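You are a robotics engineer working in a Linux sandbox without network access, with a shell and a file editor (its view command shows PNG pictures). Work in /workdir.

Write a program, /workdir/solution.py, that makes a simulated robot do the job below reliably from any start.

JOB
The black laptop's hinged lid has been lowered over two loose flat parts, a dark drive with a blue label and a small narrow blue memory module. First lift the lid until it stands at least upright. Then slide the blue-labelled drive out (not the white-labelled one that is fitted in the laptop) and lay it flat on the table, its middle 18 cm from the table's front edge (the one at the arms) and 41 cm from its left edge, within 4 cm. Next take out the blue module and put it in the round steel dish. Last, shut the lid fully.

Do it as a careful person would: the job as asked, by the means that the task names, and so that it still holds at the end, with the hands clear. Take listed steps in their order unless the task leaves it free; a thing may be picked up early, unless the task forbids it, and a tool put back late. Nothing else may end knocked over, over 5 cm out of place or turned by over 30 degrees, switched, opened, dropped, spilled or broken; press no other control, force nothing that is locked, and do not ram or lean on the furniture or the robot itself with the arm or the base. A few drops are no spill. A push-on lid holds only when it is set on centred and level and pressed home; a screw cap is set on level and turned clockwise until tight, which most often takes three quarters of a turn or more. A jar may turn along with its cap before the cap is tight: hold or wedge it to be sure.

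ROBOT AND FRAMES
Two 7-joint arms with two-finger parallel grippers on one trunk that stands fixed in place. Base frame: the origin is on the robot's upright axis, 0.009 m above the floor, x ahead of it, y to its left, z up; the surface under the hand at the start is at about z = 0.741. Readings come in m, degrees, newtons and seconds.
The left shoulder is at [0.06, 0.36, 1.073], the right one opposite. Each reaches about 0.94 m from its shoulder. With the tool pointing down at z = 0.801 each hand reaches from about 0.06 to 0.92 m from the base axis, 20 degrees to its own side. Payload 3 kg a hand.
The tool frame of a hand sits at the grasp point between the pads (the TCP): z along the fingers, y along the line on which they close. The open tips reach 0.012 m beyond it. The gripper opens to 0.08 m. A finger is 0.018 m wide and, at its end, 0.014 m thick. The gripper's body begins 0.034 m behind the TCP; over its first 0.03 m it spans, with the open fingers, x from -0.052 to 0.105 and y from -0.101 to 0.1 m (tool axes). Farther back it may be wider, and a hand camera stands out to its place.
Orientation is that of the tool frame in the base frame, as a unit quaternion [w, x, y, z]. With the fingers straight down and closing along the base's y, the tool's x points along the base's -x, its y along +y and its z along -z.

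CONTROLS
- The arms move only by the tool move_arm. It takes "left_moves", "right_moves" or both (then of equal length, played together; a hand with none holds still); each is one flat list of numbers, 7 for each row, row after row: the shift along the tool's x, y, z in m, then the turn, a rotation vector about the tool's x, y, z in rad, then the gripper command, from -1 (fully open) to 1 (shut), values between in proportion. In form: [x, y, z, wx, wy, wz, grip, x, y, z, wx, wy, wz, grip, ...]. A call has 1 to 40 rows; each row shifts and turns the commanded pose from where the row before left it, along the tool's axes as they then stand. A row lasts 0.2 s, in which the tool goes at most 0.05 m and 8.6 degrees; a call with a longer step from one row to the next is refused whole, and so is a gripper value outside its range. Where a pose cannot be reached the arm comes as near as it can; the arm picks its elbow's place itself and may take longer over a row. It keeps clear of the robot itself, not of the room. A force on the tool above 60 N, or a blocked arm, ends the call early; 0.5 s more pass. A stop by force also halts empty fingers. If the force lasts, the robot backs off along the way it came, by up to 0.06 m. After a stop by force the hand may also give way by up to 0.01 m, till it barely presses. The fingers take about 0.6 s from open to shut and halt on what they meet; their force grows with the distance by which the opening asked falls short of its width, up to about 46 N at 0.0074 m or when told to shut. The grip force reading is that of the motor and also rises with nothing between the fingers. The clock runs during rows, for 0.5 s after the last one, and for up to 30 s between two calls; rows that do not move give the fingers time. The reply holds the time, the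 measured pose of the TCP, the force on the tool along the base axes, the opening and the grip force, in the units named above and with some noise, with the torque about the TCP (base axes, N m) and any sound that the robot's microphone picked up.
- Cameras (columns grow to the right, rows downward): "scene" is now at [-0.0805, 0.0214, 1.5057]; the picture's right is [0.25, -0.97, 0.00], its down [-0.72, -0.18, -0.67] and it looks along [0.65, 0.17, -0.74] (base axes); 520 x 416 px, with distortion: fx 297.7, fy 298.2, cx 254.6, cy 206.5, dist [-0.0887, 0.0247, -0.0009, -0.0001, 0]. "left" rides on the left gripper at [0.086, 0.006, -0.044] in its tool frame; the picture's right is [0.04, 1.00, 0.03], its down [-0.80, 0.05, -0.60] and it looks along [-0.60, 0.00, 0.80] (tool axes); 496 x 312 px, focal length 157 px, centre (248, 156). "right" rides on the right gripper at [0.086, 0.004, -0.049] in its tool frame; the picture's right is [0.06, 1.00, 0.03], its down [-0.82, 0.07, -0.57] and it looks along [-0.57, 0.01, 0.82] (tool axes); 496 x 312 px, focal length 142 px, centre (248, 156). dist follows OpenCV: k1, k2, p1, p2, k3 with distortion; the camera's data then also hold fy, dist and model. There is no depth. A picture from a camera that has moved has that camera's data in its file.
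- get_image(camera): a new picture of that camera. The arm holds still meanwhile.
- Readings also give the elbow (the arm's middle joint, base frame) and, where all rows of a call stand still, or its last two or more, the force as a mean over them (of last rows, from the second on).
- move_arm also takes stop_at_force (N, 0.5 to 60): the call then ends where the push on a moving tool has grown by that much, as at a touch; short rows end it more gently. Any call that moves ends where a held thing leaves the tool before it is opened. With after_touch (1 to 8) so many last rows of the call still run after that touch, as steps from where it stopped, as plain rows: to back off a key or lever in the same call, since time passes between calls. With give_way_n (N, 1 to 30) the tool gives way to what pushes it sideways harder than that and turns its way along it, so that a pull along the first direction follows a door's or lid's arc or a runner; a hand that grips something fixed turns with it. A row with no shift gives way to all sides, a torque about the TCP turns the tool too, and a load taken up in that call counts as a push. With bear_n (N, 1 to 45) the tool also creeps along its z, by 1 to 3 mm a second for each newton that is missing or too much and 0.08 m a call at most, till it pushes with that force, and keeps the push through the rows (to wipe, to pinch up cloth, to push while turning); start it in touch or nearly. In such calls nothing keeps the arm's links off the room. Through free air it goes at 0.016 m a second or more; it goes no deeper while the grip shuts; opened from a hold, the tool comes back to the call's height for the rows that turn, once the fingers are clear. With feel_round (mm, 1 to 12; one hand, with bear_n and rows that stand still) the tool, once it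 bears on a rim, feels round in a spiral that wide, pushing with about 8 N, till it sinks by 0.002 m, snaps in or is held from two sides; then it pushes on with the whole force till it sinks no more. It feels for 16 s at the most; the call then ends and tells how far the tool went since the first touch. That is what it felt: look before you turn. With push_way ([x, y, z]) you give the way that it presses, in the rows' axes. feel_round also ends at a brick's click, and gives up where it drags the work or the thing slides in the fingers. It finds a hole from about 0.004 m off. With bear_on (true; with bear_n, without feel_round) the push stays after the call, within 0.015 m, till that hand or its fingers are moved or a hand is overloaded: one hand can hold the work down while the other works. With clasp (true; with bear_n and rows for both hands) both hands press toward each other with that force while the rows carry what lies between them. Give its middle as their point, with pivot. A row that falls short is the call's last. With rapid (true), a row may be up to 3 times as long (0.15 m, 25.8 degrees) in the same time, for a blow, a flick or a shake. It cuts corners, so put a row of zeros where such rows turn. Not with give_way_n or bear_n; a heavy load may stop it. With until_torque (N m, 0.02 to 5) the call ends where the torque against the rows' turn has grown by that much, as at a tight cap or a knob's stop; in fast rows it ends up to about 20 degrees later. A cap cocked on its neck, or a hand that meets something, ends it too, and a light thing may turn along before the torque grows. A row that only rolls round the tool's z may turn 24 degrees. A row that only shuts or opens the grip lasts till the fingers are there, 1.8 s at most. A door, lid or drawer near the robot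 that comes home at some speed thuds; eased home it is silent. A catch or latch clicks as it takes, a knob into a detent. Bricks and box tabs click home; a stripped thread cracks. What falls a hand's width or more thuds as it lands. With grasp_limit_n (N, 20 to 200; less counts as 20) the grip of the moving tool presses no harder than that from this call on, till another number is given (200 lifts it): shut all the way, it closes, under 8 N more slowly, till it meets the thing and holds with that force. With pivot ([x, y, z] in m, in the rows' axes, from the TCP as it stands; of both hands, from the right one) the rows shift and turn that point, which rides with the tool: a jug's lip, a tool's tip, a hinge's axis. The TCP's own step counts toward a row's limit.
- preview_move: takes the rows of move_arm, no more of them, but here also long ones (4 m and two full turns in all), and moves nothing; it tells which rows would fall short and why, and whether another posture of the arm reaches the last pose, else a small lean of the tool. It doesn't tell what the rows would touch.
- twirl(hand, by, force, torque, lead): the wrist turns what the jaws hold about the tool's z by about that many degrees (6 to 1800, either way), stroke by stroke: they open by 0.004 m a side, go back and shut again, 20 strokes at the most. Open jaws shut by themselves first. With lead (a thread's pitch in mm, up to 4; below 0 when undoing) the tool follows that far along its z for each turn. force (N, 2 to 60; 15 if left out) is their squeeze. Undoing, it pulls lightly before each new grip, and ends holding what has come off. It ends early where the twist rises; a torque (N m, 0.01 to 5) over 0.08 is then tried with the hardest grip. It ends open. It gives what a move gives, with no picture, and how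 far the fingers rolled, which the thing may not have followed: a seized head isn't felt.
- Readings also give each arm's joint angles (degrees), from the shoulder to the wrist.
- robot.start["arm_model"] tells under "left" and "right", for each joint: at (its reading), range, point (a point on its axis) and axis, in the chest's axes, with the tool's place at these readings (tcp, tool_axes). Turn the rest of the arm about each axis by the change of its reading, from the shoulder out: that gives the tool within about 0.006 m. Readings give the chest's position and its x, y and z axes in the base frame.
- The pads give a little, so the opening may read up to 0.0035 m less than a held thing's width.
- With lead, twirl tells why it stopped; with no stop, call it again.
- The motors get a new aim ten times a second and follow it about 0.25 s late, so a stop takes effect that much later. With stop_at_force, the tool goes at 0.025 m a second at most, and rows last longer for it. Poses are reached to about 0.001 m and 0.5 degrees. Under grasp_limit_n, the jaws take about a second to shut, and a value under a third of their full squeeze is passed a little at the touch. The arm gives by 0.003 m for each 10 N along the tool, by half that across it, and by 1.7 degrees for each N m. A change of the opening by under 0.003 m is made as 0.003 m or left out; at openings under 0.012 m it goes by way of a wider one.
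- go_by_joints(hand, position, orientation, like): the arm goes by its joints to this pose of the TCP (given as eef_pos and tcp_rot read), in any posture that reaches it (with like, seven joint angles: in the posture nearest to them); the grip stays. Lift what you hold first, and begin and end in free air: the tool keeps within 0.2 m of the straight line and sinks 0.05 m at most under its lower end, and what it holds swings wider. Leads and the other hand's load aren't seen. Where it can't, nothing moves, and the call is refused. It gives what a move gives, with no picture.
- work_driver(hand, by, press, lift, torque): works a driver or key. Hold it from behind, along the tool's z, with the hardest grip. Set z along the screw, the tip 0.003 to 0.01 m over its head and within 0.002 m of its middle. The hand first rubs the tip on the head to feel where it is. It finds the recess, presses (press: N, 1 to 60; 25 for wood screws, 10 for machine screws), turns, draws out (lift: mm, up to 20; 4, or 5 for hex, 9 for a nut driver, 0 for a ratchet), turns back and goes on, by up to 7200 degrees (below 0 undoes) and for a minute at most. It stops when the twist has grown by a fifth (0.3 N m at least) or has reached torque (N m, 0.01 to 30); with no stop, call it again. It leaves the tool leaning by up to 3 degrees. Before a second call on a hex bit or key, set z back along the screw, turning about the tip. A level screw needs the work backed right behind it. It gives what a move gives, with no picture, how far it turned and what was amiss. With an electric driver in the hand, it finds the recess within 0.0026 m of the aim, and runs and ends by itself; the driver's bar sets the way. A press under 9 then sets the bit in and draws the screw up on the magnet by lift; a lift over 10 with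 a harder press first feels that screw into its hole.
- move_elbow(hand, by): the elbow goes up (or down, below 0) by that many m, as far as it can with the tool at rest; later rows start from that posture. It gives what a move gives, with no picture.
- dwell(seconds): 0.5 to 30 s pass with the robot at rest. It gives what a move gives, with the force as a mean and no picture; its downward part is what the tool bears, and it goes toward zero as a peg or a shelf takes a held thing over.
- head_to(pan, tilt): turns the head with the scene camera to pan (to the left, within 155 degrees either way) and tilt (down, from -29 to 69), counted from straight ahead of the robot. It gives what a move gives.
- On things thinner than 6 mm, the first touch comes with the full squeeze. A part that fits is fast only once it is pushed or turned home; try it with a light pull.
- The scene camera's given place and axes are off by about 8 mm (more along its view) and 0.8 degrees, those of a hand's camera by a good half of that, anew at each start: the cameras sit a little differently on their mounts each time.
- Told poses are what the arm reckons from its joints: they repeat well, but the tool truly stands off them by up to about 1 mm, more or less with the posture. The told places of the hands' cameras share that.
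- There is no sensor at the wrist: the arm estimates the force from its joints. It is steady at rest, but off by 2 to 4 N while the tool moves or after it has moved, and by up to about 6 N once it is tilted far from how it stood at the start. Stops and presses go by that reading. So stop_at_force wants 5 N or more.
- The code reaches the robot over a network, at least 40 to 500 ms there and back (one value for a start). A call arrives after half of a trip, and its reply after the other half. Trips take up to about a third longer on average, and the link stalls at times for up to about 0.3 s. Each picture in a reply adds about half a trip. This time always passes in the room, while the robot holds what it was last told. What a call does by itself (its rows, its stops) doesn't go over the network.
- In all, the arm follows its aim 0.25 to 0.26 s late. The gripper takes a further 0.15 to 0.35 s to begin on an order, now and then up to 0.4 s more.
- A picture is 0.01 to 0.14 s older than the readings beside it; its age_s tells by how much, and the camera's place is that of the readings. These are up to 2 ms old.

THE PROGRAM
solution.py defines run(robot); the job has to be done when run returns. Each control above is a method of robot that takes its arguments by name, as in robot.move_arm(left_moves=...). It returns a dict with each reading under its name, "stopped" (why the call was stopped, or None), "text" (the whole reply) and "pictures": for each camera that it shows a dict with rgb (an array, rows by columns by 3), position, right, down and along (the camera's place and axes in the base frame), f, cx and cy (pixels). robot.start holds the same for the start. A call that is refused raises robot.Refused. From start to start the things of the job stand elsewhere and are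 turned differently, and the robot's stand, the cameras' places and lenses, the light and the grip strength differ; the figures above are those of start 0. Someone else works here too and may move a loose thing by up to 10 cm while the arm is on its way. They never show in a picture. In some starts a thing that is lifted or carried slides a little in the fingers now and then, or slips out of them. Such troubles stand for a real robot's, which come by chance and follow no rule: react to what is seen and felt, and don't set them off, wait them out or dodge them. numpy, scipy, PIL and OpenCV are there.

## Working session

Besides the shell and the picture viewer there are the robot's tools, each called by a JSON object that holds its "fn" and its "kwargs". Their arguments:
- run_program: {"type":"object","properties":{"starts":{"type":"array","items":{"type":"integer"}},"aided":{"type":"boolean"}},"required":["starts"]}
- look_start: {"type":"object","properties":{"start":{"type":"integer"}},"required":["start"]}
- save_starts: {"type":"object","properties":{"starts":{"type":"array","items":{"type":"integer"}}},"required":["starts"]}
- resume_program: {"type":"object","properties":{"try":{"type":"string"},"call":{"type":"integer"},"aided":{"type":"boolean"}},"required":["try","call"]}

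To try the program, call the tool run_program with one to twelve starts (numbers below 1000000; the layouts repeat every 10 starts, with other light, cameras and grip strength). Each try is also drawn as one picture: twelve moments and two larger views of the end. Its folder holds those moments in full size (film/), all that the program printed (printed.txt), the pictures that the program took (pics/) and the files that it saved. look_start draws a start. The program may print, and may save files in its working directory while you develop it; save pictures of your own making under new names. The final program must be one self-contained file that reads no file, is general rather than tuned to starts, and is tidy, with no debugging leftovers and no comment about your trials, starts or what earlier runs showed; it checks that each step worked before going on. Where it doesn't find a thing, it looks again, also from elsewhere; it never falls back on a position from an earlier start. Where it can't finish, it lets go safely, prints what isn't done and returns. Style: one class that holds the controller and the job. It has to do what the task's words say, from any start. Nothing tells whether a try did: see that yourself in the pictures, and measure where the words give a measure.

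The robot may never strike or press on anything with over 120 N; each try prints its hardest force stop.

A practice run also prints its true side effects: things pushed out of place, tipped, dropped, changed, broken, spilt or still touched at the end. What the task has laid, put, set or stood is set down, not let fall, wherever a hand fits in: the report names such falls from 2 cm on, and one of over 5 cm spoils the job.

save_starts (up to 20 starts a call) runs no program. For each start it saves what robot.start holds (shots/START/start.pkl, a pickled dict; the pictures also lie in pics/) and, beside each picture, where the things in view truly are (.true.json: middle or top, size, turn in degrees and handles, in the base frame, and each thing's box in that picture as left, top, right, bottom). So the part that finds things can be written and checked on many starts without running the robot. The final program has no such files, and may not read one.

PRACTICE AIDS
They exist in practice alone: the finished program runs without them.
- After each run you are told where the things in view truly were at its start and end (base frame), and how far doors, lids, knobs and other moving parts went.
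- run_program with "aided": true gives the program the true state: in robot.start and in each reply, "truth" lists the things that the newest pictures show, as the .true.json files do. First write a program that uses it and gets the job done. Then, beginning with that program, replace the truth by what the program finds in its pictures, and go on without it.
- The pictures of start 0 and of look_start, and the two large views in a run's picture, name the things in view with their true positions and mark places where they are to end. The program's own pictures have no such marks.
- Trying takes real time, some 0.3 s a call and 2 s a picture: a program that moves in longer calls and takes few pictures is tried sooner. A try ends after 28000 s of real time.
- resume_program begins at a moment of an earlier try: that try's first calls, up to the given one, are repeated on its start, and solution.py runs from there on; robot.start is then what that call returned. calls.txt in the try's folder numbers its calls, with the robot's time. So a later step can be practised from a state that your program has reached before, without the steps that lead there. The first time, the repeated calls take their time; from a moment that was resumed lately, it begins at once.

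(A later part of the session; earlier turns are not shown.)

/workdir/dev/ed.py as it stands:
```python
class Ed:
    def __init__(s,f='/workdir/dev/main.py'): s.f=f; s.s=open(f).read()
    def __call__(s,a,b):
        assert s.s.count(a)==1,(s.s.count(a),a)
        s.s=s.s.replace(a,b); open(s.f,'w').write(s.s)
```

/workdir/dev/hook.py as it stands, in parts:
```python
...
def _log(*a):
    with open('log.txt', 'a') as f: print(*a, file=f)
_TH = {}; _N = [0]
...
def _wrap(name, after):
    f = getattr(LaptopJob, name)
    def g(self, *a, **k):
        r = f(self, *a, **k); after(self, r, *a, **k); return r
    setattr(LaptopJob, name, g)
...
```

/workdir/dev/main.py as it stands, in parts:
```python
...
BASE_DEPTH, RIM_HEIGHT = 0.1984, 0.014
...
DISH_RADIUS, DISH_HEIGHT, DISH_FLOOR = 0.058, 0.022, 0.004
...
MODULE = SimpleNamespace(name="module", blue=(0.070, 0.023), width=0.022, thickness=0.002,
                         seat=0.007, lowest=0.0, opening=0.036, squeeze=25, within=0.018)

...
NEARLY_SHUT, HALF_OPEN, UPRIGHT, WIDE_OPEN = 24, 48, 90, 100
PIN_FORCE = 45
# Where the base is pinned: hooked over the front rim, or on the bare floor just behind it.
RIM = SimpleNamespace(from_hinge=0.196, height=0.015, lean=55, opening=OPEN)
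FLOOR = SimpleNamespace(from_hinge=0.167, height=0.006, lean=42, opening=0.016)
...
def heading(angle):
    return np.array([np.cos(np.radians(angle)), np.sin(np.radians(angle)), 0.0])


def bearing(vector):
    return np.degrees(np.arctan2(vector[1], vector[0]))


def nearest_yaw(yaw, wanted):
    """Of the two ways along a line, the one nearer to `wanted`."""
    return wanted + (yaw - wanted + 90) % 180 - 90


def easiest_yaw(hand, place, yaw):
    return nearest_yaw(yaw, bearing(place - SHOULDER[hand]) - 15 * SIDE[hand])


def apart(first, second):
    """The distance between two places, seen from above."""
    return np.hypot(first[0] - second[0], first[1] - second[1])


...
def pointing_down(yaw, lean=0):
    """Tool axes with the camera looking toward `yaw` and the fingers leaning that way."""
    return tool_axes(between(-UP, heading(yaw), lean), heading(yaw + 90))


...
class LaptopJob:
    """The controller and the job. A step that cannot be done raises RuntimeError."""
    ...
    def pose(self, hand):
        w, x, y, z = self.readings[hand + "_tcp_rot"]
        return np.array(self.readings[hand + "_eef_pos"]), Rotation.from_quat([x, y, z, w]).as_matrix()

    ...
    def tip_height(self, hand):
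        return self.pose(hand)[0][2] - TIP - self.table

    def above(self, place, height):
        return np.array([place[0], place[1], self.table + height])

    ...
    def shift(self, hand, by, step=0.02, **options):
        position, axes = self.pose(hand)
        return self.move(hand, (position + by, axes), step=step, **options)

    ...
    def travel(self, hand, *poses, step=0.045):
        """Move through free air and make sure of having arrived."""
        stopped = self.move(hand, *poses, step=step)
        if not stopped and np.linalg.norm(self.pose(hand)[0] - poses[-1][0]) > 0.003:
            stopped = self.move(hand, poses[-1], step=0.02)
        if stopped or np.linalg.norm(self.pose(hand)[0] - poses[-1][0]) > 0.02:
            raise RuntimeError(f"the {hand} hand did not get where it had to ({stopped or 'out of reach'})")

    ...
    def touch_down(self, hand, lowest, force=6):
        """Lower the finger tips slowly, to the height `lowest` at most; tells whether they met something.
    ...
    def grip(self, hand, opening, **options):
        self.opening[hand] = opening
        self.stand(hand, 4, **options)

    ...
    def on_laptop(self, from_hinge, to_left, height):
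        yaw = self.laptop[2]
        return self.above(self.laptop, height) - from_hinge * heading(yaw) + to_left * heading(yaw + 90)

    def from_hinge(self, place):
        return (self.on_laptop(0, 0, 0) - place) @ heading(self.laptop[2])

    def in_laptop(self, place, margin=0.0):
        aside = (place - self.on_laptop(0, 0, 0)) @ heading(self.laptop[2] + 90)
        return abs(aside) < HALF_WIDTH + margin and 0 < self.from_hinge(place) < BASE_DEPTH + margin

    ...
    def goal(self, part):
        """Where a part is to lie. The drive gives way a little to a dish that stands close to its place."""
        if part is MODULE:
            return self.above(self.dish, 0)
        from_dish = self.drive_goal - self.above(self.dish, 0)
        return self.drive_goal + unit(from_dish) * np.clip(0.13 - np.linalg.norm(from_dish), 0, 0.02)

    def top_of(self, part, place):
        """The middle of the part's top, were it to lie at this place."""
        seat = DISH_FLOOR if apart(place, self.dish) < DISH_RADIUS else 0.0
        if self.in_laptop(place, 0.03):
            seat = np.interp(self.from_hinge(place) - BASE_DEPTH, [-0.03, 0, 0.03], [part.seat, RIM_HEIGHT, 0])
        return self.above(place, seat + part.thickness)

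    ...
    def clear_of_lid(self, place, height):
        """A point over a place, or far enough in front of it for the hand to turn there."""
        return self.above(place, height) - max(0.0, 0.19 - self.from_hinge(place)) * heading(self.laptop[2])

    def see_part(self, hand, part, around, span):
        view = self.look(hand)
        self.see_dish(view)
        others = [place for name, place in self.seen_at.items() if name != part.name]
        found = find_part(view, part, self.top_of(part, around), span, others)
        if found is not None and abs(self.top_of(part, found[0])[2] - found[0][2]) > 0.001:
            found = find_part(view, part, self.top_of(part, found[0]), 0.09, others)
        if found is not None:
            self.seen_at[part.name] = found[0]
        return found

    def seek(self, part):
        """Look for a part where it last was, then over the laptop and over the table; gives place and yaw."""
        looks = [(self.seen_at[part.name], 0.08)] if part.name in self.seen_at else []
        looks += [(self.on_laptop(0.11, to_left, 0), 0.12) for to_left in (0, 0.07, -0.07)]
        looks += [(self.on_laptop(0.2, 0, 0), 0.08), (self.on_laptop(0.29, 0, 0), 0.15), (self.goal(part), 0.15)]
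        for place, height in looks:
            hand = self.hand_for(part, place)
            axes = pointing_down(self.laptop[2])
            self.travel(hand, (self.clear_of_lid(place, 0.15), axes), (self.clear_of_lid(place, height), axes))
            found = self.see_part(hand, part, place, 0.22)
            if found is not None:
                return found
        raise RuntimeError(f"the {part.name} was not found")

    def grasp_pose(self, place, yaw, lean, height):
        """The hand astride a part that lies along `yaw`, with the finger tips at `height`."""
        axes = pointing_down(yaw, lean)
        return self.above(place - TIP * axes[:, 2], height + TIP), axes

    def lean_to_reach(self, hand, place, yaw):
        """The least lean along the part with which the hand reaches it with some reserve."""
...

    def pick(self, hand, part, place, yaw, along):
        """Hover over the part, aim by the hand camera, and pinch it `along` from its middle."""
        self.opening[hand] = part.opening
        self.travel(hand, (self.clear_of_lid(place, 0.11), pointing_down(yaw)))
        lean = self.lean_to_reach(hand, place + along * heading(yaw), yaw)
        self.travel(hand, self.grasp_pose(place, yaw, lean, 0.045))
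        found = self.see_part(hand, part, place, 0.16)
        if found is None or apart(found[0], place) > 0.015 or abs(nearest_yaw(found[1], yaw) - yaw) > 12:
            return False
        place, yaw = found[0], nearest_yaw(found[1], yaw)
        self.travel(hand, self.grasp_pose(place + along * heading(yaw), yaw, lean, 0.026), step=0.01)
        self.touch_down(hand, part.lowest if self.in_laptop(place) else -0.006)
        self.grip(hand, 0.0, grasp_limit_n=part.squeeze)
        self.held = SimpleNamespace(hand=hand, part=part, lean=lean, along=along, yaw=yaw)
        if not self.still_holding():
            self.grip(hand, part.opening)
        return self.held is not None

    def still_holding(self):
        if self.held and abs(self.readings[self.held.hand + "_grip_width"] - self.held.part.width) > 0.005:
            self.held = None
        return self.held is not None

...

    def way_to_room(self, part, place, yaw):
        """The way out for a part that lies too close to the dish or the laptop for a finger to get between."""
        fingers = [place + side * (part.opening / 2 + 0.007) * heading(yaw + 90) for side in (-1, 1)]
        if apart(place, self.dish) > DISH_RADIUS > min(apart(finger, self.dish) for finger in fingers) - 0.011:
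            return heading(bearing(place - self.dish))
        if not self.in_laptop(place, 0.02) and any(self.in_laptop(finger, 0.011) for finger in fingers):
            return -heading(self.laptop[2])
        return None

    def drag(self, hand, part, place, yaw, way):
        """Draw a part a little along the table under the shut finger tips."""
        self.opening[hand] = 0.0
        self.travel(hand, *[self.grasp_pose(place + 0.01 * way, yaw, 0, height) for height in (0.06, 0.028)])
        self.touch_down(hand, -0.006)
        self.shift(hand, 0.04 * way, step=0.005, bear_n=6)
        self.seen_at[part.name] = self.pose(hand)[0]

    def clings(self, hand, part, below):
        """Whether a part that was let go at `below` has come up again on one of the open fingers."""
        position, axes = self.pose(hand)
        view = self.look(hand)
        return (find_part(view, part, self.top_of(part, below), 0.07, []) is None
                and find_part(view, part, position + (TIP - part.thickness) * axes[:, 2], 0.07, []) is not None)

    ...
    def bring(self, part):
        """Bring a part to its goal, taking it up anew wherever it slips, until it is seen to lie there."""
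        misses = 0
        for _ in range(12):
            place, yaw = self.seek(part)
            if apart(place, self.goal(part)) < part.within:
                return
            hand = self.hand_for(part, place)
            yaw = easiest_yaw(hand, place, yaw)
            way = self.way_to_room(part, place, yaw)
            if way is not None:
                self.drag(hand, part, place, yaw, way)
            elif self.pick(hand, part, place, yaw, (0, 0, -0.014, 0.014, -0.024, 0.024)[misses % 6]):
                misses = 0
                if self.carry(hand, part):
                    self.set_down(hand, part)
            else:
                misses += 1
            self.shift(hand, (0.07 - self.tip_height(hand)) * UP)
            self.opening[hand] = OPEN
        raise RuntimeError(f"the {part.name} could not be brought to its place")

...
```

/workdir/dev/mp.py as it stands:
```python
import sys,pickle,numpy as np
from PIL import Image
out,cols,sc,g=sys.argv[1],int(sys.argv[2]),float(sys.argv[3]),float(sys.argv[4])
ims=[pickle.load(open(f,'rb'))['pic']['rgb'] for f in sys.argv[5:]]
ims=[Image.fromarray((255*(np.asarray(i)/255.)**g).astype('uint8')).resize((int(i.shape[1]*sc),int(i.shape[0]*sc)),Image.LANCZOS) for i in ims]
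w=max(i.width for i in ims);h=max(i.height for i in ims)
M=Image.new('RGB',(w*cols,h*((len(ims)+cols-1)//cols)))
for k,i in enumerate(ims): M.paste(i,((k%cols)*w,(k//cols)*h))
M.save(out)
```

```bash
cd /workdir; for s in 60 68 69 66 65; do echo == $s; grep "^see\|^drop \|^pick\|^drag" runs/021_start$s/log.txt | awk '/drop module dish/{f=1} f' | head -22 | cut -c1-170; done
```

```text
== 60
drop module dish 0.062
see p22 module None [[0.375, 0.211, 0.758], 178.0, 27] dish [0.3113 0.2298]
see p23 module None [[0.375, 0.211, 0.758], 178.0, 27] dish [0.3113 0.2298]
see p24 module None [[0.375, 0.211, 0.758], 178.0, 27] dish [0.3113 0.2298]
see p25 module None [[0.375, 0.211, 0.758], 178.0, 27] dish [0.3113 0.2298]
see p26 module None [[0.375, 0.211, 0.758], 178.0, 27] dish [0.3113 0.2298]
see p27 module (array([0.3746, 0.2187, 0.7435]), 156.7) [[0.375, 0.211, 0.758], 178.0, 27] dish [0.3113 0.2298]
drag
see p28 module (array([0.3743, 0.215 , 0.7435]), 169.2) [[0.376, 0.211, 0.757], 179.0, 25] dish [0.3113 0.2298]
drag
see p29 module (array([0.4036, 0.1956, 0.7435]), 180.0) [[0.404, 0.198, 0.742], -179.0, 0] dish [0.3173 0.2278]
see p30 module (array([0.4028, 0.1969, 0.7435]), 0.7) [[0.404, 0.198, 0.742], -179.0, 0] dish [0.3173 0.2278]
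pick left True tip-0.1 [-2.2, 1.2, 1.7] 0.0211
drop module dish 0.033
see p31 module (array([0.3567, 0.2162, 0.7475]), 172.6) [[0.355, 0.216, 0.76], 169.0, 23] dish [0.3153 0.2258]
see p32 module (array([0.3885, 0.2085, 0.7435]), 168.7) [[0.355, 0.216, 0.76], 169.0, 23] dish [0.3153 0.2278]
pick left False tip45.5 [-0.9, 1.5, 1.6] 0.0356
see p33 module (array([0.3633, 0.218 , 0.7475]), 0.4) [[0.355, 0.216, 0.76], 169.0, 23] dish [0.3153 0.2258]
see p34 module (array([0.3878, 0.2099, 0.7435]), 170.5) [[0.355, 0.216, 0.76], 169.0, 23] dish [0.3153 0.2258]
pick left False tip43.7 [-1.7, 0.4, 1.1] 0.0356
see p35 module (array([0.3636, 0.218 , 0.7475]), 0.9) [[0.355, 0.216, 0.76], 169.0, 23] dish [0.3153 0.2258]
see p36 module (array([0.3515, 0.2124, 0.7475]), 166.0) [[0.355, 0.216, 0.76], 169.0, 23] dish [0.3153 0.2258]
== 68
drop module dish 0.071
see p22 module (array([0.5146, 0.1873, 0.749 ]), 149.8) [[0.518, 0.188, 0.748], 150.0, 0] dish [0.4426 0.2459]
see p23 module (array([0.5189, 0.1868, 0.749 ]), 151.1) [[0.518, 0.188, 0.748], 150.0, 0] dish [0.4426 0.2459]
pick left True tip-0.3 [0.0, 0.4, 1.6] 0.0212
drop module dish 0.056
see p24 module (array([0.5031, 0.2047, 0.749 ]), 99.4) [[0.501, 0.202, 0.762], 143.0, 24] dish [0.4406 0.2459]
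drag
see p25 module (array([0.5459, 0.1777, 0.749 ]), 139.4) [[0.541, 0.174, 0.76], 149.0, 20] dish [0.4766 0.2279]
see p26 module None [[0.541, 0.174, 0.76], 149.0, 20] dish [0.4766 0.2279]
pick left False tip44.4 [-0.9, -0.1, 2.2] 0.0357
see p27 module (array([0.5461, 0.177 , 0.749 ]), 139.2) [[0.541, 0.174, 0.76], 149.0, 20] dish [0.4766 0.2279]
see p28 module None [[0.541, 0.174, 0.76], 149.0, 20] dish [0.4766 0.2279]
pick left False tip43.9 [-0.4, 0.4, 1.3] 0.036
see p29 module (array([0.546 , 0.1771, 0.749 ]), 139.8) [[0.541, 0.174, 0.76], 149.0, 20] dish [0.4766 0.2279]
see p30 module None [[0.541, 0.174, 0.76], 149.0, 20] dish [0.4766 0.2279]
pick left False tip45.0 [0.2, -0.1, 0.2] 0.0355
see p31 module (array([0.5462, 0.1772, 0.749 ]), 140.2) [[0.541, 0.174, 0.76], 149.0, 20] dish [0.4766 0.2279]
see p32 module None [[0.541, 0.174, 0.76], 149.0, 20] dish [0.4766 0.2279]
pick left False tip44.4 [-0.1, 0.0, 1.3] 0.0356
see p33 module (array([0.5461, 0.1775, 0.749 ]), 140.0) [[0.541, 0.174, 0.76], 149.0, 20] dish [0.4766 0.2279]
see p34 module None [[0.541, 0.174, 0.76], 149.0, 20] dish [0.4766 0.2279]
pick left False tip44.8 [-0.1, -0.4, 1.8] 0.0357
== 69
drop module dish 0.071
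see p22 module (array([0.5691, 0.0792, 0.7453]), 146.3) [[0.561, 0.076, 0.756], 153.0, 161] dish [0.5015 0.1377]
see p23 module (array([0.5656, 0.0703, 0.7453]), 154.5) [[0.561, 0.076, 0.756], 153.0, 161] dish [0.5015 0.1377]
pick left True tip-0.3 [0.0, -1.8, 0.1] 0.0212
drop module dish 0.05
see p24 module (array([0.5727, 0.0792, 0.7453]), 111.8) [[0.562, 0.078, 0.756], 127.0, 160] dish [0.5015 0.1377]
see p25 module (array([0.5623, 0.0707, 0.7453]), 136.4) [[0.562, 0.078, 0.756], 127.0, 160] dish [0.5035 0.1377]
pick left False tip44.7 [-2.0, -1.2, -0.4] 0.0361
see p26 module (array([0.5718, 0.0834, 0.7453]), 117.3) [[0.562, 0.078, 0.756], 127.0, 160] dish [0.5035 0.1377]
see p27 module (array([0.5636, 0.0705, 0.7453]), 135.0) [[0.562, 0.078, 0.756], 127.0, 160] dish [0.5035 0.1377]
pick left False tip45.1 [-0.9, -2.7, -0.8] 0.0361
see p28 module (array([0.5711, 0.083 , 0.7453]), 117.5) [[0.562, 0.078, 0.756], 127.0, 160] dish [0.5035 0.1377]
see p29 module (array([0.5642, 0.0715, 0.7453]), 137.9) [[0.562, 0.078, 0.756], 127.0, 160] dish [0.5055 0.1337]
pick left False tip45.7 [-0.9, -0.6, 1.3] 0.0361
see p30 module (array([0.5715, 0.083 , 0.7453]), 117.3) [[0.562, 0.078, 0.756], 127.0, 160] dish [0.5035 0.1377]
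see p31 module (array([0.5635, 0.0707, 0.7453]), 135.0) [[0.562, 0.078, 0.756], 127.0, 160] dish [0.5035 0.1377]
pick left False tip44.5 [-0.5, -1.4, -0.6] 0.0361
see p32 module (array([0.5716, 0.0835, 0.7453]), 117.3) [[0.562, 0.078, 0.756], 127.0, 160] dish [0.5035 0.1377]
see p33 module (array([0.5646, 0.0709, 0.7453]), 137.1) [[0.562, 0.078, 0.756], 127.0, 160] dish [0.5035 0.1377]
pick left False tip45.0 [-0.6, -2.6, 0.7] 0.0361
see p34 module (array([0.5713, 0.0829, 0.7453]), 116.6) [[0.562, 0.078, 0.756], 127.0, 160] dish [0.5035 0.1377]
see p35 module (array([0.5643, 0.0709, 0.7453]), 138.4) [[0.562, 0.078, 0.756], 127.0, 160] dish [0.5035 0.1377]
== 66
drop module dish 0.071
see p22 module (array([0.4807, 0.0669, 0.7578]), 42.7) [[0.483, 0.067, 0.757], 43.0, 0] dish [0.4024 0.0914]
drag
see p23 module (array([0.5164, 0.0557, 0.7578]), 42.5) [[0.518, 0.057, 0.757], 42.0, 0] dish [0.4044 0.0914]
see p24 module (array([0.5181, 0.0584, 0.7578]), 42.1) [[0.518, 0.057, 0.757], 42.0, 0] dish [0.4044 0.0934]
pick left True tip-0.1 [0.9, 1.2, -0.4] 0.0211
drop module dish 0.05
see p25 module (array([0.4685, 0.0806, 0.7578]), 111.8) [[0.453, 0.078, 0.779], 112.0, 0] dish [0.4024 0.0914]
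drag
see p26 module (array([0.4967, 0.0674, 0.7578]), 86.7) [[0.498, 0.069, 0.757], 86.0, 0] dish [0.4024 0.0914]
see p27 module (array([0.4976, 0.0702, 0.7578]), 85.6) [[0.498, 0.069, 0.757], 86.0, 0] dish [0.3824 0.1174]
pick left True tip0.0 [0.8, 1.6, -0.2] 0.0211
see p30 module (array([0.3774, 0.1153, 0.7618]), 157.4) [[0.379, 0.117, 0.761], 157.0, 0] dish [0.3804 0.1174]
see p35 drive (array([ 0.4755, -0.0922,  0.7628]), 176.0) [[0.476, -0.092, 0.759], 86.0, 0] dish [0.3804 0.1174]
see p36 module (array([0.3772, 0.1156, 0.7618]), 156.4) [[0.379, 0.117, 0.761], 157.0, 0] dish [0.3804 0.1174]
== 65
drop module dish 0.094
see p22 module (array([0.5291, 0.1073, 0.7541]), 33.7) [[0.53, 0.107, 0.753], 33.0, 0] dish [0.4364 0.1124]
see p23 module (array([0.5286, 0.1066, 0.7541]), 33.0) [[0.53, 0.107, 0.753], 33.0, 0] dish [0.4364 0.1124]
pick left True tip-0.4 [-1.2, -0.1, 0.5] 0.0211
drop module dish 0.042
see p24 module (array([0.4883, 0.1154, 0.7581]), 15.2) [[0.476, 0.11, 0.77], 16.0, 22] dish [0.4344 0.1124]
see p25 module (array([0.491 , 0.1147, 0.7581]), 13.5) [[0.476, 0.11, 0.77], 16.0, 22] dish [0.4344 0.1124]
pick left True tip21.7 [-1.1, 1.5, 3.2] 0.0211
see p28 module (array([0.4131, 0.1113, 0.7581]), 1.9) [[0.417, 0.111, 0.757], 2.0, 0] dish [0.4264 0.1124]
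see p33 drive (array([ 0.4444, -0.0238,  0.7591]), 176.9) [[0.445, -0.024, 0.755], -93.0, 0] dish [0.4264 0.1104]
see p34 module (array([0.4144, 0.1119, 0.7581]), 2.6) [[0.417, 0.111, 0.757], 2.0, 0] dish [0.4244 0.1124]
```

```bash
cd /workdir; python dev/mp.py dev/m.png 3 1.3 0.8 runs/021_start63/p{22,27,28}_*pkl runs/021_start68/p{25,26}_*pkl runs/021_start69/p25_*pkl runs/021_start60/p{22,32,41}_*pkl
```

```text
(no output)
```

View /workdir/dev/m.png

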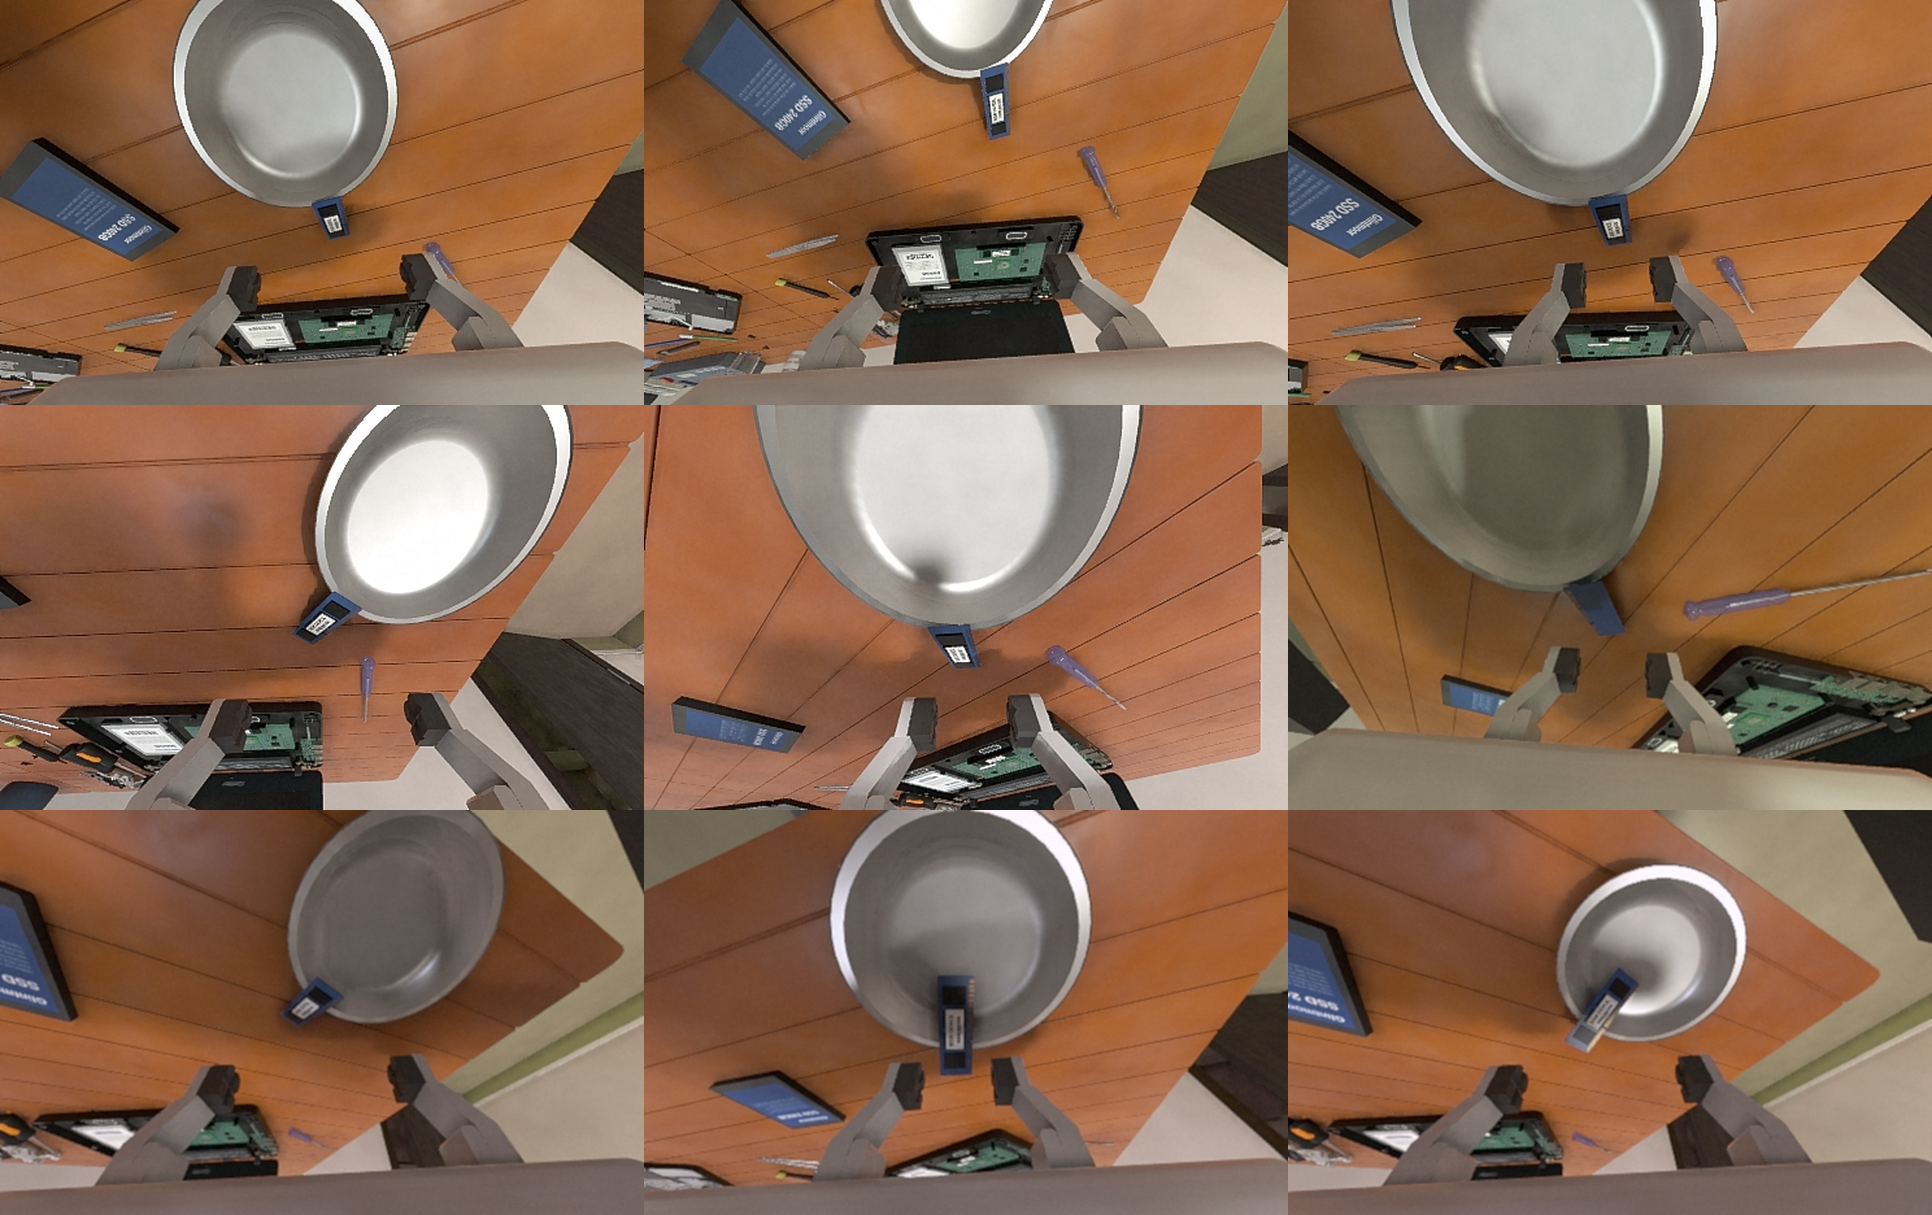

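```bash
cd /workdir; cat > /tmp/e1.py <<'EOF'
import sys; sys.path.insert(0,'/workdir/dev')
from ed import Ed
e=Ed()
e('''squeeze=25, within=0.018)''','''squeeze=25, within=0.021)''')
e('''    def top_of(self, part, place):
        """The middle of the part's top, were it to lie at this place."""
        seat = DISH_FLOOR if apart(place, self.dish) < DISH_RADIUS else 0.0
''','''    def beyond_dish(self, place):
        return apart(place, self.dish) - DISH_RADIUS

    def top_of(self, part, place):
        """The middle of the part's top, were it to lie at this place; near a rim it leans on that."""
        seat = np.interp(self.beyond_dish(place), [-0.045, -0.005, BY_DISH], [DISH_FLOOR, DISH_HEIGHT, 0])
''')
e('''PIN_FORCE = 45
''','''PIN_FORCE = 45
ON_DISH, BY_DISH = 0.006, 0.042                     # a part this far beyond the rim rests on the dish, or may lean on it
''')
e('''    def see_part(self, hand, part, around, span):
''','''    def viewpoint(self, place, height):
        """A pose from which to look at a place; what may lean on the dish is looked at from straight above."""
        yaw = self.laptop[2]
        if self.beyond_dish(place) < BY_DISH:
            return self.clear_of_lid(place + 0.055 * heading(yaw), height + 0.02), pointing_down(yaw, -10)
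        return self.clear_of_lid(place, height), pointing_down(yaw)

    def see_part(self, hand, part, around, span):
''')
e('''        looks += [(self.on_laptop(0.2, 0, 0), 0.08), (self.on_laptop(0.29, 0, 0), 0.15), (self.goal(part), 0.15)]
''','''        looks += [(self.on_laptop(0.2, 0, 0), 0.08), (self.on_laptop(0.29, 0, 0), 0.15)]
        looks += [(self.goal(part) + 0.07 * heading(way), 0.12) for way in (-60, 60, 180)]
''')
e('''            axes = pointing_down(self.laptop[2])
            self.travel(hand, (self.clear_of_lid(place, 0.15), axes), (self.clear_of_lid(place, height), axes))
''','''            self.travel(hand, self.viewpoint(place, 0.15), self.viewpoint(place, height))
''')
a=e.s.index('    def pick(self'); b=e.s.index('    def still_holding')
e(e.s[a:b],'''    def holds(self, part, place, yaw):
        """How far along a part, from its middle, there is room to pinch it: the choices in the order to try."""
        def has_room(along):
            reach = (part.opening / 2 + 0.007) * heading(yaw + 90)
            fingers = [place + along * heading(yaw) + side * reach for side in (-1, 1)]
            return not any(self.beyond_dish(finger) < 0.012 or self.in_laptop(finger, 0.011) for finger in fingers)

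        if self.beyond_dish(place) < ON_DISH:
            outward = np.sign((place - self.dish) @ heading(yaw))
            return [outward * along for along in (0.018, 0.026, 0, -0.02)]
        return [along for along in (0, 0, -0.014, 0.014, -0.024, 0.024) if self.in_laptop(place, 0.02) or has_room(along)]

    def pick(self, hand, part, place, yaw, misses):
        """Aim by the hand camera and pinch the part; after misses, at other points along it."""
        holds = self.holds(part, place, yaw)
        along = holds[misses % len(holds)]
        self.opening[hand] = part.opening
        self.travel(hand, (self.clear_of_lid(place, 0.11), pointing_down(yaw)))
        lean = self.lean_to_reach(hand, place + along * heading(yaw), yaw)
        may_lean = self.beyond_dish(place) < BY_DISH
        self.travel(hand, self.viewpoint(place, 0.08) if may_lean else self.grasp_pose(place, yaw, lean, 0.045))
        found = self.see_part(hand, part, place, 0.16)
        if found is not None and apart(found[0], place) < 0.015 and abs(nearest_yaw(found[1], yaw) - yaw) < 12:
            place, yaw = found[0], nearest_yaw(found[1], yaw)
        elif misses < 2:                            # after that, the look from farther off has to do
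            return False
        way_down = [self.grasp_pose(place + along * heading(yaw), yaw, lean, height) for height in (0.045, 0.026)]
        self.travel(hand, *way_down, step=0.01)
        if self.beyond_dish(place) < ON_DISH:       # no deeper, or the fingers take the dish's wall too
            self.touch_down(hand, self.top_of(part, place)[2] - self.table - 0.008)
        else:
            self.touch_down(hand, part.lowest if self.in_laptop(place) else -0.006)
        self.grip(hand, 0.0, grasp_limit_n=part.squeeze)
        self.held = SimpleNamespace(hand=hand, part=part, lean=lean, along=along, yaw=yaw)
        if not self.still_holding():
            self.grip(hand, part.opening)
        return self.held is not None

''')
a=e.s.index('    def way_to_room(self'); b=e.s.index('    def clings')
e(e.s[a:b],'''    def drag(self, hand, part, place):
        """Under the shut finger tips, draw a part along the table, away from the dish or the laptop beside it."""
        way = -heading(self.laptop[2])
        if self.beyond_dish(place) < self.from_hinge(place) - BASE_DEPTH:
            way = heading(bearing(place - self.dish))
        yaw = easiest_yaw(hand, place, bearing(way))
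        self.opening[hand] = 0.0
        self.travel(hand, *[self.grasp_pose(place + 0.009 * way, yaw, 0, height) for height in (0.06, 0.028)])
        self.touch_down(hand, -0.006)
        if self.tip_height(hand) < part.thickness + 0.005:
            self.shift(hand, 0.04 * way, step=0.005, bear_n=6)
        self.seen_at[part.name] = self.pose(hand)[0]

''')
e('''        for _ in range(12):
            place, yaw = self.seek(part)''','''        for _ in range(16):
            place, yaw = self.seek(part)''')
e('''            way = self.way_to_room(part, place, yaw)
            if way is not None:
                self.drag(hand, part, place, yaw, way)
            elif self.pick(hand, part, place, yaw, (0, 0, -0.014, 0.014, -0.024, 0.024)[misses % 6]):
''','''            if not self.holds(part, place, yaw):
                self.drag(hand, part, place)
            elif self.pick(hand, part, place, yaw, misses):
''')
EOF
python /tmp/e1.py
cat > dev/x4.py <<'EOF'


# ---- forced drops at the dish (development only)
_DROPS = {}
_ct = LaptopJob.carry_to
def _carry_to(s, place, yaw, height=DISH_HEIGHT + 0.011):
    if not _DROPS:
        g = np.random.default_rng(int(abs(s.robot.start['pictures']['scene']['f']) * 1000))
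        _DROPS['drive'] = []
        _DROPS['module'] = [('dish', g.uniform(.07, .09)), ('dish', g.uniform(.048, .068)), ('dish', g.uniform(.022, .048))]
        _log('drops', _DROPS)
    h, part = s.held.hand, s.held.part; todo = _DROPS[part.name]
    y0 = bearing(s.pose(h)[1][:, 1]) - 90; y0 = yaw + (y0 - yaw + 180) % 360 - 180
    p = s.pose(h)[0] - s.held.along * heading(y0)
    if todo and apart(p, place) > 0.012:
        kind, at = todo[0]
        for f in np.linspace(0, 1, 200):
            q = p + f * (place - p)
            if (s.from_hinge(q) > at) if kind == 'lap' else (apart(q, s.dish) < at):
                if not _ct(s, q, y0 + f * (yaw - y0), height): return False
                todo.pop(0); s.grip(h, part.opening); s.held = None; _log('drop', part.name, kind, round(at, 3)); return False
    return _ct(s, place, yaw, height)
LaptopJob.carry_to = _carry_to
EOF
cat >> dev/hook.py <<'EOF'
_wrap('see_part', lambda s, r, *a: _log('   truedish', [_TH.get('screw dish', {}).get(k) for k in ('centre', 'yaw', 'tilt')]))
EOF
cat dev/main.py dev/hook.py dev/x4.py > solution.py; python -c "import solution"; awk 'length>120{print FILENAME": "FNR}' dev/main.py
```

```text
dev/main.py: 50
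dev/main.py: 873
```

{"fn": "run_program", "kwargs": {"starts": [60,63,66,68,69,61], "aided": true}}

```text
start 60: the program ran to its end; ended at 336 s after 176 calls; force stops 0; side effects: none; picture: runs/022_start60/film.png
truly, at the start (base frame, m): laptop screen lid middle [0.736, 0.162, 0.787], turned to 15.0 degrees (shut 0.0, open 130.0); solid state drive middle [0.745, 0.078, 0.755], turned 166.0 degrees; table front strip top [0.43, -0.286, 0.741], turned -83.0 degrees; steel screw dish middle [0.31, 0.231, 0.752], turned -64.0 degrees; clear purple screwdriver middle [0.658, 0.37, 0.746], turned 61.0 degrees; green socket board middle [0.694, 0.295, 0.75], turned -58.0 degrees; left laptop speaker middle [0.633, 0.168, 0.748], turned -58.0 degrees; memory module middle [0.677, 0.172, 0.748], turned -58.0 degrees; tweezer leaf middle [0.63, -0.122, 0.746], turned to -0.0 degrees (shut 0.0, open 3.0); steel tweezers middle [0.633, -0.117, 0.742], turned 52.0 degrees; opened laptop middle [0.732, 0.159, 0.748], turned -58.0 degrees
truly, at the end (base frame, m): laptop screen lid middle [0.732, 0.159, 0.762], turned to -0.0 degrees (shut 0.0, open 130.0); solid state drive middle [0.45, 0.016, 0.744], turned -90.0 degrees; table front strip top [0.43, -0.286, 0.741], turned -83.0 degrees; blue memory module middle [0.305, 0.234, 0.746], turned 153.0 degrees; steel screw dish middle [0.308, 0.232, 0.752], turned -63.0 degrees; clear purple screwdriver middle [0.658, 0.37, 0.746], turned 61.0 degrees; old laptop keyboard middle [0.675, -0.446, 0.744], turned -29.0 degrees; laptop top case middle [0.677, -0.439, 0.745], turned -29.0 degrees; green socket board middle [0.693, 0.294, 0.75], turned -58.0 degrees
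truly, parts that move: laptop screen lid turns from 0 (shut) to 130 (open) degrees: 15 at the start, -0 to 101.2 on the way, -0 at the end; tweezer leaf turns from 0 (shut) to 3 (open) degrees: -0 at the start, -0 to -0 on the way, -0 at the end; keyboard ribbon fold turns from 0 (shut) to 80 (open) degrees: -1.6 at the start, -1.6 to -1.6 on the way, -1.6 at the end; keyboard ribbon root turns from 0 (shut) to 80 (open) degrees: -1.8 at the start, -1.8 to -1.8 on the way, -1.8 at the end; silver foil tape turns from 0 (shut) to 150 (open) degrees: -0 at the start, -0 to -0 on the way, -0 at the end
Done: the drive lies on the table, the module is in the dish and the lid is shut.

start 63: the program ran to its end; ended at 295 s after 179 calls; force stops 0; side effects: none; picture: runs/022_start63/film.png
truly, at the start (base frame, m): laptop screen lid middle [0.778, 0.003, 0.794], turned to 15.0 degrees (shut 0.0, open 130.0); solid state drive middle [0.714, -0.069, 0.762], turned 38.0 degrees; table front strip top [0.4, -0.374, 0.748], turned -93.0 degrees; steel screw dish middle [0.456, 0.103, 0.759], turned -63.0 degrees; tweezer leaf middle [0.626, -0.222, 0.753], turned to -0.0 degrees (shut 0.0, open 3.0); steel tweezers middle [0.626, -0.216, 0.749], turned 88.0 degrees; clear purple screwdriver middle [0.68, 0.202, 0.753], turned 19.0 degrees; yellow-capped precision screwdriver middle [0.72, -0.291, 0.753], turned 27.0 degrees
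truly, at the end (base frame, m): laptop screen lid middle [0.889, -0.029, 0.86], turned to 101.0 degrees (shut 0.0, open 130.0); solid state drive middle [0.463, -0.08, 0.751], turned -77.0 degrees; table front strip top [0.4, -0.374, 0.748], turned -93.0 degrees; blue memory module middle [0.555, 0.103, 0.749], turned -178.0 degrees; steel screw dish middle [0.473, 0.102, 0.759], turned -62.0 degrees; old laptop keyboard middle [0.609, -0.575, 0.751], turned -147.0 degrees; tweezer leaf middle [0.626, -0.222, 0.753], turned to -0.0 degrees (shut 0.0, open 3.0); steel tweezers middle [0.626, -0.216, 0.749], turned 88.0 degrees; laptop top case middle [0.614, -0.58, 0.752], turned -147.0 degrees; silver foil tape middle [0.609, -0.614, 0.754], turned to -0.0 degrees (shut 0.0, open 150.0); clear purple screwdriver middle [0.68, 0.202, 0.753], turned 19.0 degrees; yellow-capped precision screwdriver middle [0.72, -0.291, 0.753], turned 27.0 degrees
truly, parts that move: laptop screen lid turns from 0 (shut) to 130 (open) degrees: 15 at the start, 14.5 to 101 on the way, 101 at the end; tweezer leaf turns from 0 (shut) to 3 (open) degrees: -0 at the start, -0 to -0 on the way, -0 at the end; silver foil tape turns from 0 (shut) to 150 (open) degrees: -0 at the start, -0 to -0 on the way, -0 at the end
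Stopped: the module was not found. Not done: put the module in the dish; shut the lid; check that both parts still lie in their places; draw the hands back.

start 66: the program ran to its end; ended at 355 s after 206 calls; force stops 0; side effects: none; picture: runs/022_start66/film.png
truly, at the start (base frame, m): laptop screen lid middle [0.778, 0.026, 0.801], turned to 15.0 degrees (shut 0.0, open 130.0); solid state drive middle [0.773, -0.072, 0.769], turned 144.0 degrees; table front strip top [0.444, -0.39, 0.756], turned -87.0 degrees; steel screw dish middle [0.402, 0.092, 0.767], turned 103.0 degrees; tweezer leaf middle [0.705, -0.238, 0.761], turned to -0.0 degrees (shut 0.0, open 3.0); steel tweezers middle [0.705, -0.233, 0.756], turned 91.0 degrees; right laptop speaker middle [0.712, -0.061, 0.762], turned -71.0 degrees; long black and orange screwdriver middle [0.836, -0.167, 0.763], turned 5.0 degrees; thick black screwdriver middle [0.833, -0.184, 0.765], turned 9.0 degrees; clear purple screwdriver middle [0.63, 0.199, 0.761], turned 34.0 degrees; yellow-capped precision screwdriver middle [0.822, -0.259, 0.761], turned -13.0 degrees
truly, at the end (base frame, m): laptop screen lid middle [0.773, 0.026, 0.776], turned to -0.0 degrees (shut 0.0, open 130.0); solid state drive middle [0.483, -0.092, 0.759], turned 86.0 degrees; table front strip top [0.444, -0.39, 0.756], turned -87.0 degrees; blue memory module middle [0.392, 0.105, 0.761], turned -26.0 degrees; steel screw dish middle [0.396, 0.105, 0.767], turned 92.0 degrees; clear purple screwdriver middle [0.63, 0.199, 0.761], turned 34.0 degrees; old laptop keyboard middle [0.682, -0.565, 0.759], turned -122.0 degrees
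truly, parts that move: laptop screen lid turns from 0 (shut) to 130 (open) degrees: 15 at the start, -0 to 100.7 on the way, -0 at the end; tweezer leaf turns from 0 (shut) to 3 (open) degrees: -0 at the start, -0 to -0 on the way, -0 at the end
Done: the drive lies on the table, the module is in the dish and the lid is shut.

start 68: the program ran to its end; ended at 417 s after 207 calls; force stops 0; side effects: none; picture: runs/022_start68/film.png
truly, at the start (base frame, m): laptop screen lid middle [0.772, 0.025, 0.792], turned to 15.0 degrees (shut 0.0, open 130.0); solid state drive middle [0.728, -0.052, 0.76], turned -77.0 degrees; table front strip top [0.444, -0.38, 0.746], turned -88.0 degrees; steel screw dish middle [0.466, 0.23, 0.758], turned 151.0 degrees; tweezer leaf middle [0.676, -0.224, 0.751], turned to -0.0 degrees (shut 0.0, open 3.0); steel tweezers middle [0.68, -0.22, 0.747], turned 46.0 degrees; yellow-capped precision screwdriver middle [0.792, -0.25, 0.752], turned -4.0 degrees; long black and orange screwdriver middle [0.841, -0.165, 0.754], turned 4.0 degrees; thick black screwdriver middle [0.837, -0.182, 0.756], turned 8.0 degrees; clear purple screwdriver middle [0.658, 0.225, 0.751], turned 6.0 degrees; right laptop speaker middle [0.682, -0.036, 0.753], turned -89.0 degrees; slim pink screwdriver middle [0.816, -0.22, 0.75], turned 176.0 degrees
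truly, at the end (base frame, m): laptop screen lid middle [0.761, 0.031, 0.767], turned to -0.0 degrees (shut 0.0, open 130.0); solid state drive middle [0.489, -0.077, 0.75], turned -80.0 degrees; table front strip top [0.444, -0.38, 0.746], turned -88.0 degrees; blue memory module middle [0.463, 0.245, 0.752], turned 122.0 degrees; steel screw dish middle [0.462, 0.242, 0.758], turned 151.0 degrees; old laptop keyboard middle [0.652, -0.553, 0.749], turned -115.0 degrees; clear purple screwdriver middle [0.658, 0.225, 0.751], turned 6.0 degrees; laptop top case middle [0.659, -0.555, 0.751], turned -115.0 degrees
truly, parts that move: laptop screen lid turns from 0 (shut) to 130 (open) degrees: 15 at the start, -0 to 97 on the way, -0 at the end; tweezer leaf turns from 0 (shut) to 3 (open) degrees: -0 at the start, -0 to -0 on the way, -0 at the end; silver foil tape turns from 0 (shut) to 150 (open) degrees: -0 at the start, -0 to -0 on the way, -0 at the end
Done: the drive lies on the table, the module is in the dish and the lid is shut.

start 69: the program ran to its end; ended at 412 s after 212 calls; force stops 0; side effects: none; picture: runs/022_start69/film.png
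truly, at the start (base frame, m): laptop screen lid middle [0.799, -0.05, 0.788], turned to 15.0 degrees (shut 0.0, open 130.0); solid state drive middle [0.774, -0.126, 0.757], turned -129.0 degrees; table front strip top [0.403, -0.416, 0.743], turned -97.0 degrees; steel screw dish middle [0.502, 0.139, 0.754], turned 114.0 degrees; tweezer leaf middle [0.665, -0.311, 0.748], turned to -0.0 degrees (shut 0.0, open 3.0); steel tweezers middle [0.669, -0.308, 0.743], turned 40.0 degrees
truly, at the end (base frame, m): laptop screen lid middle [0.784, -0.05, 0.763], turned to -0.0 degrees (shut 0.0, open 130.0); solid state drive middle [0.493, -0.128, 0.746], turned -95.0 degrees; table front strip top [0.403, -0.416, 0.743], turned -97.0 degrees; blue memory module middle [0.506, 0.131, 0.748], turned 133.0 degrees; steel screw dish middle [0.506, 0.131, 0.754], turned 119.0 degrees; tweezer leaf middle [0.665, -0.311, 0.748], turned to -0.0 degrees (shut 0.0, open 3.0); steel tweezers middle [0.669, -0.308, 0.743], turned 40.0 degrees; keyboard ribbon end middle [0.667, -0.552, 0.764], turned to -0.0 degrees (shut 0.0, open 80.0); keyboard ribbon fold middle [0.656, -0.563, 0.759], turned to -1.6 degrees (shut 0.0, open 80.0); old laptop keyboard middle [0.599, -0.621, 0.746], turned -53.0 degrees; laptop top case middle [0.604, -0.616, 0.747], turned -53.0 degrees; silver foil tape middle [0.637, -0.618, 0.749], turned to -0.0 degrees (shut 0.0, open 150.0)
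truly, parts that move: laptop screen lid turns from 0 (shut) to 130 (open) degrees: 15 at the start, -0 to 101.1 on the way, -0 at the end; tweezer leaf turns from 0 (shut) to 3 (open) degrees: -0 at the start, -0 to -0 on the way, -0 at the end; keyboard ribbon fold turns from 0 (shut) to 80 (open) degrees: -1.6 at the start, -1.6 to -1.6 on the way, -1.6 at the end; silver foil tape turns from 0 (shut) to 150 (open) degrees: -0 at the start, -0 to -0 on the way, -0 at the end; keyboard ribbon end turns from 0 (shut) to 80 (open) degrees: -0 at the start, -0 to -0 on the way, -0 at the end
Done: the drive lies on the table, the module is in the dish and the lid is shut.

start 61: the program ran to its end; ended at 329 s after 184 calls; force stops 0; side effects: none; picture: runs/022_start61/film.png
truly, at the start (base frame, m): laptop screen lid middle [0.732, 0.068, 0.794], turned to 15.0 degrees (shut 0.0, open 130.0); solid state drive middle [0.727, -0.006, 0.763], turned -36.0 degrees; table front strip top [0.428, -0.358, 0.749], turned -85.0 degrees; steel screw dish middle [0.326, 0.219, 0.76], turned -105.0 degrees; tweezer leaf middle [0.664, -0.202, 0.754], turned to -0.0 degrees (shut 0.0, open 3.0); steel tweezers middle [0.667, -0.198, 0.749], turned 52.0 degrees; yellow-capped precision screwdriver middle [0.743, -0.227, 0.754], turned 12.0 degrees; clear purple screwdriver middle [0.606, 0.228, 0.754], turned 16.0 degrees
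truly, at the end (base frame, m): laptop screen lid middle [0.721, 0.068, 0.769], turned to -0.0 degrees (shut 0.0, open 130.0); solid state drive middle [0.46, -0.054, 0.752], turned -88.0 degrees; table front strip top [0.428, -0.358, 0.749], turned -85.0 degrees; blue memory module middle [0.319, 0.221, 0.754], turned -15.0 degrees; steel screw dish middle [0.323, 0.22, 0.76], turned -104.0 degrees; clear purple screwdriver middle [0.606, 0.228, 0.754], turned 16.0 degrees; old laptop keyboard middle [0.664, -0.522, 0.752], turned -62.0 degrees; laptop top case middle [0.669, -0.518, 0.753], turned -62.0 degrees; keyboard ribbon fold middle [0.729, -0.473, 0.765], turned to -1.6 degrees (shut 0.0, open 80.0); silver foil tape middle [0.702, -0.525, 0.755], turned to -0.0 degrees (shut 0.0, open 150.0); keyboard ribbon end middle [0.741, -0.464, 0.77], turned to -0.0 degrees (shut 0.0, open 80.0)
truly, parts that move: laptop screen lid turns from 0 (shut) to 130 (open) degrees: 15 at the start, -0 to 101.1 on the way, -0 at the end; tweezer leaf turns from 0 (shut) to 3 (open) degrees: -0 at the start, -0 to -0 on the way, -0 at the end; keyboard ribbon fold turns from 0 (shut) to 80 (open) degrees: -1.6 at the start, -1.6 to -1.6 on the way, -1.6 at the end; silver foil tape turns from 0 (shut) to 150 (open) degrees: -0 at the start, -0 to -0 on the way, -0 at the end; keyboard ribbon end turns from 0 (shut) to 80 (open) degrees: -0 at the start, -0 to -0 on the way, -0 at the end
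Done: the drive lies on the table, the module is in the dish and the lid is shut.
```

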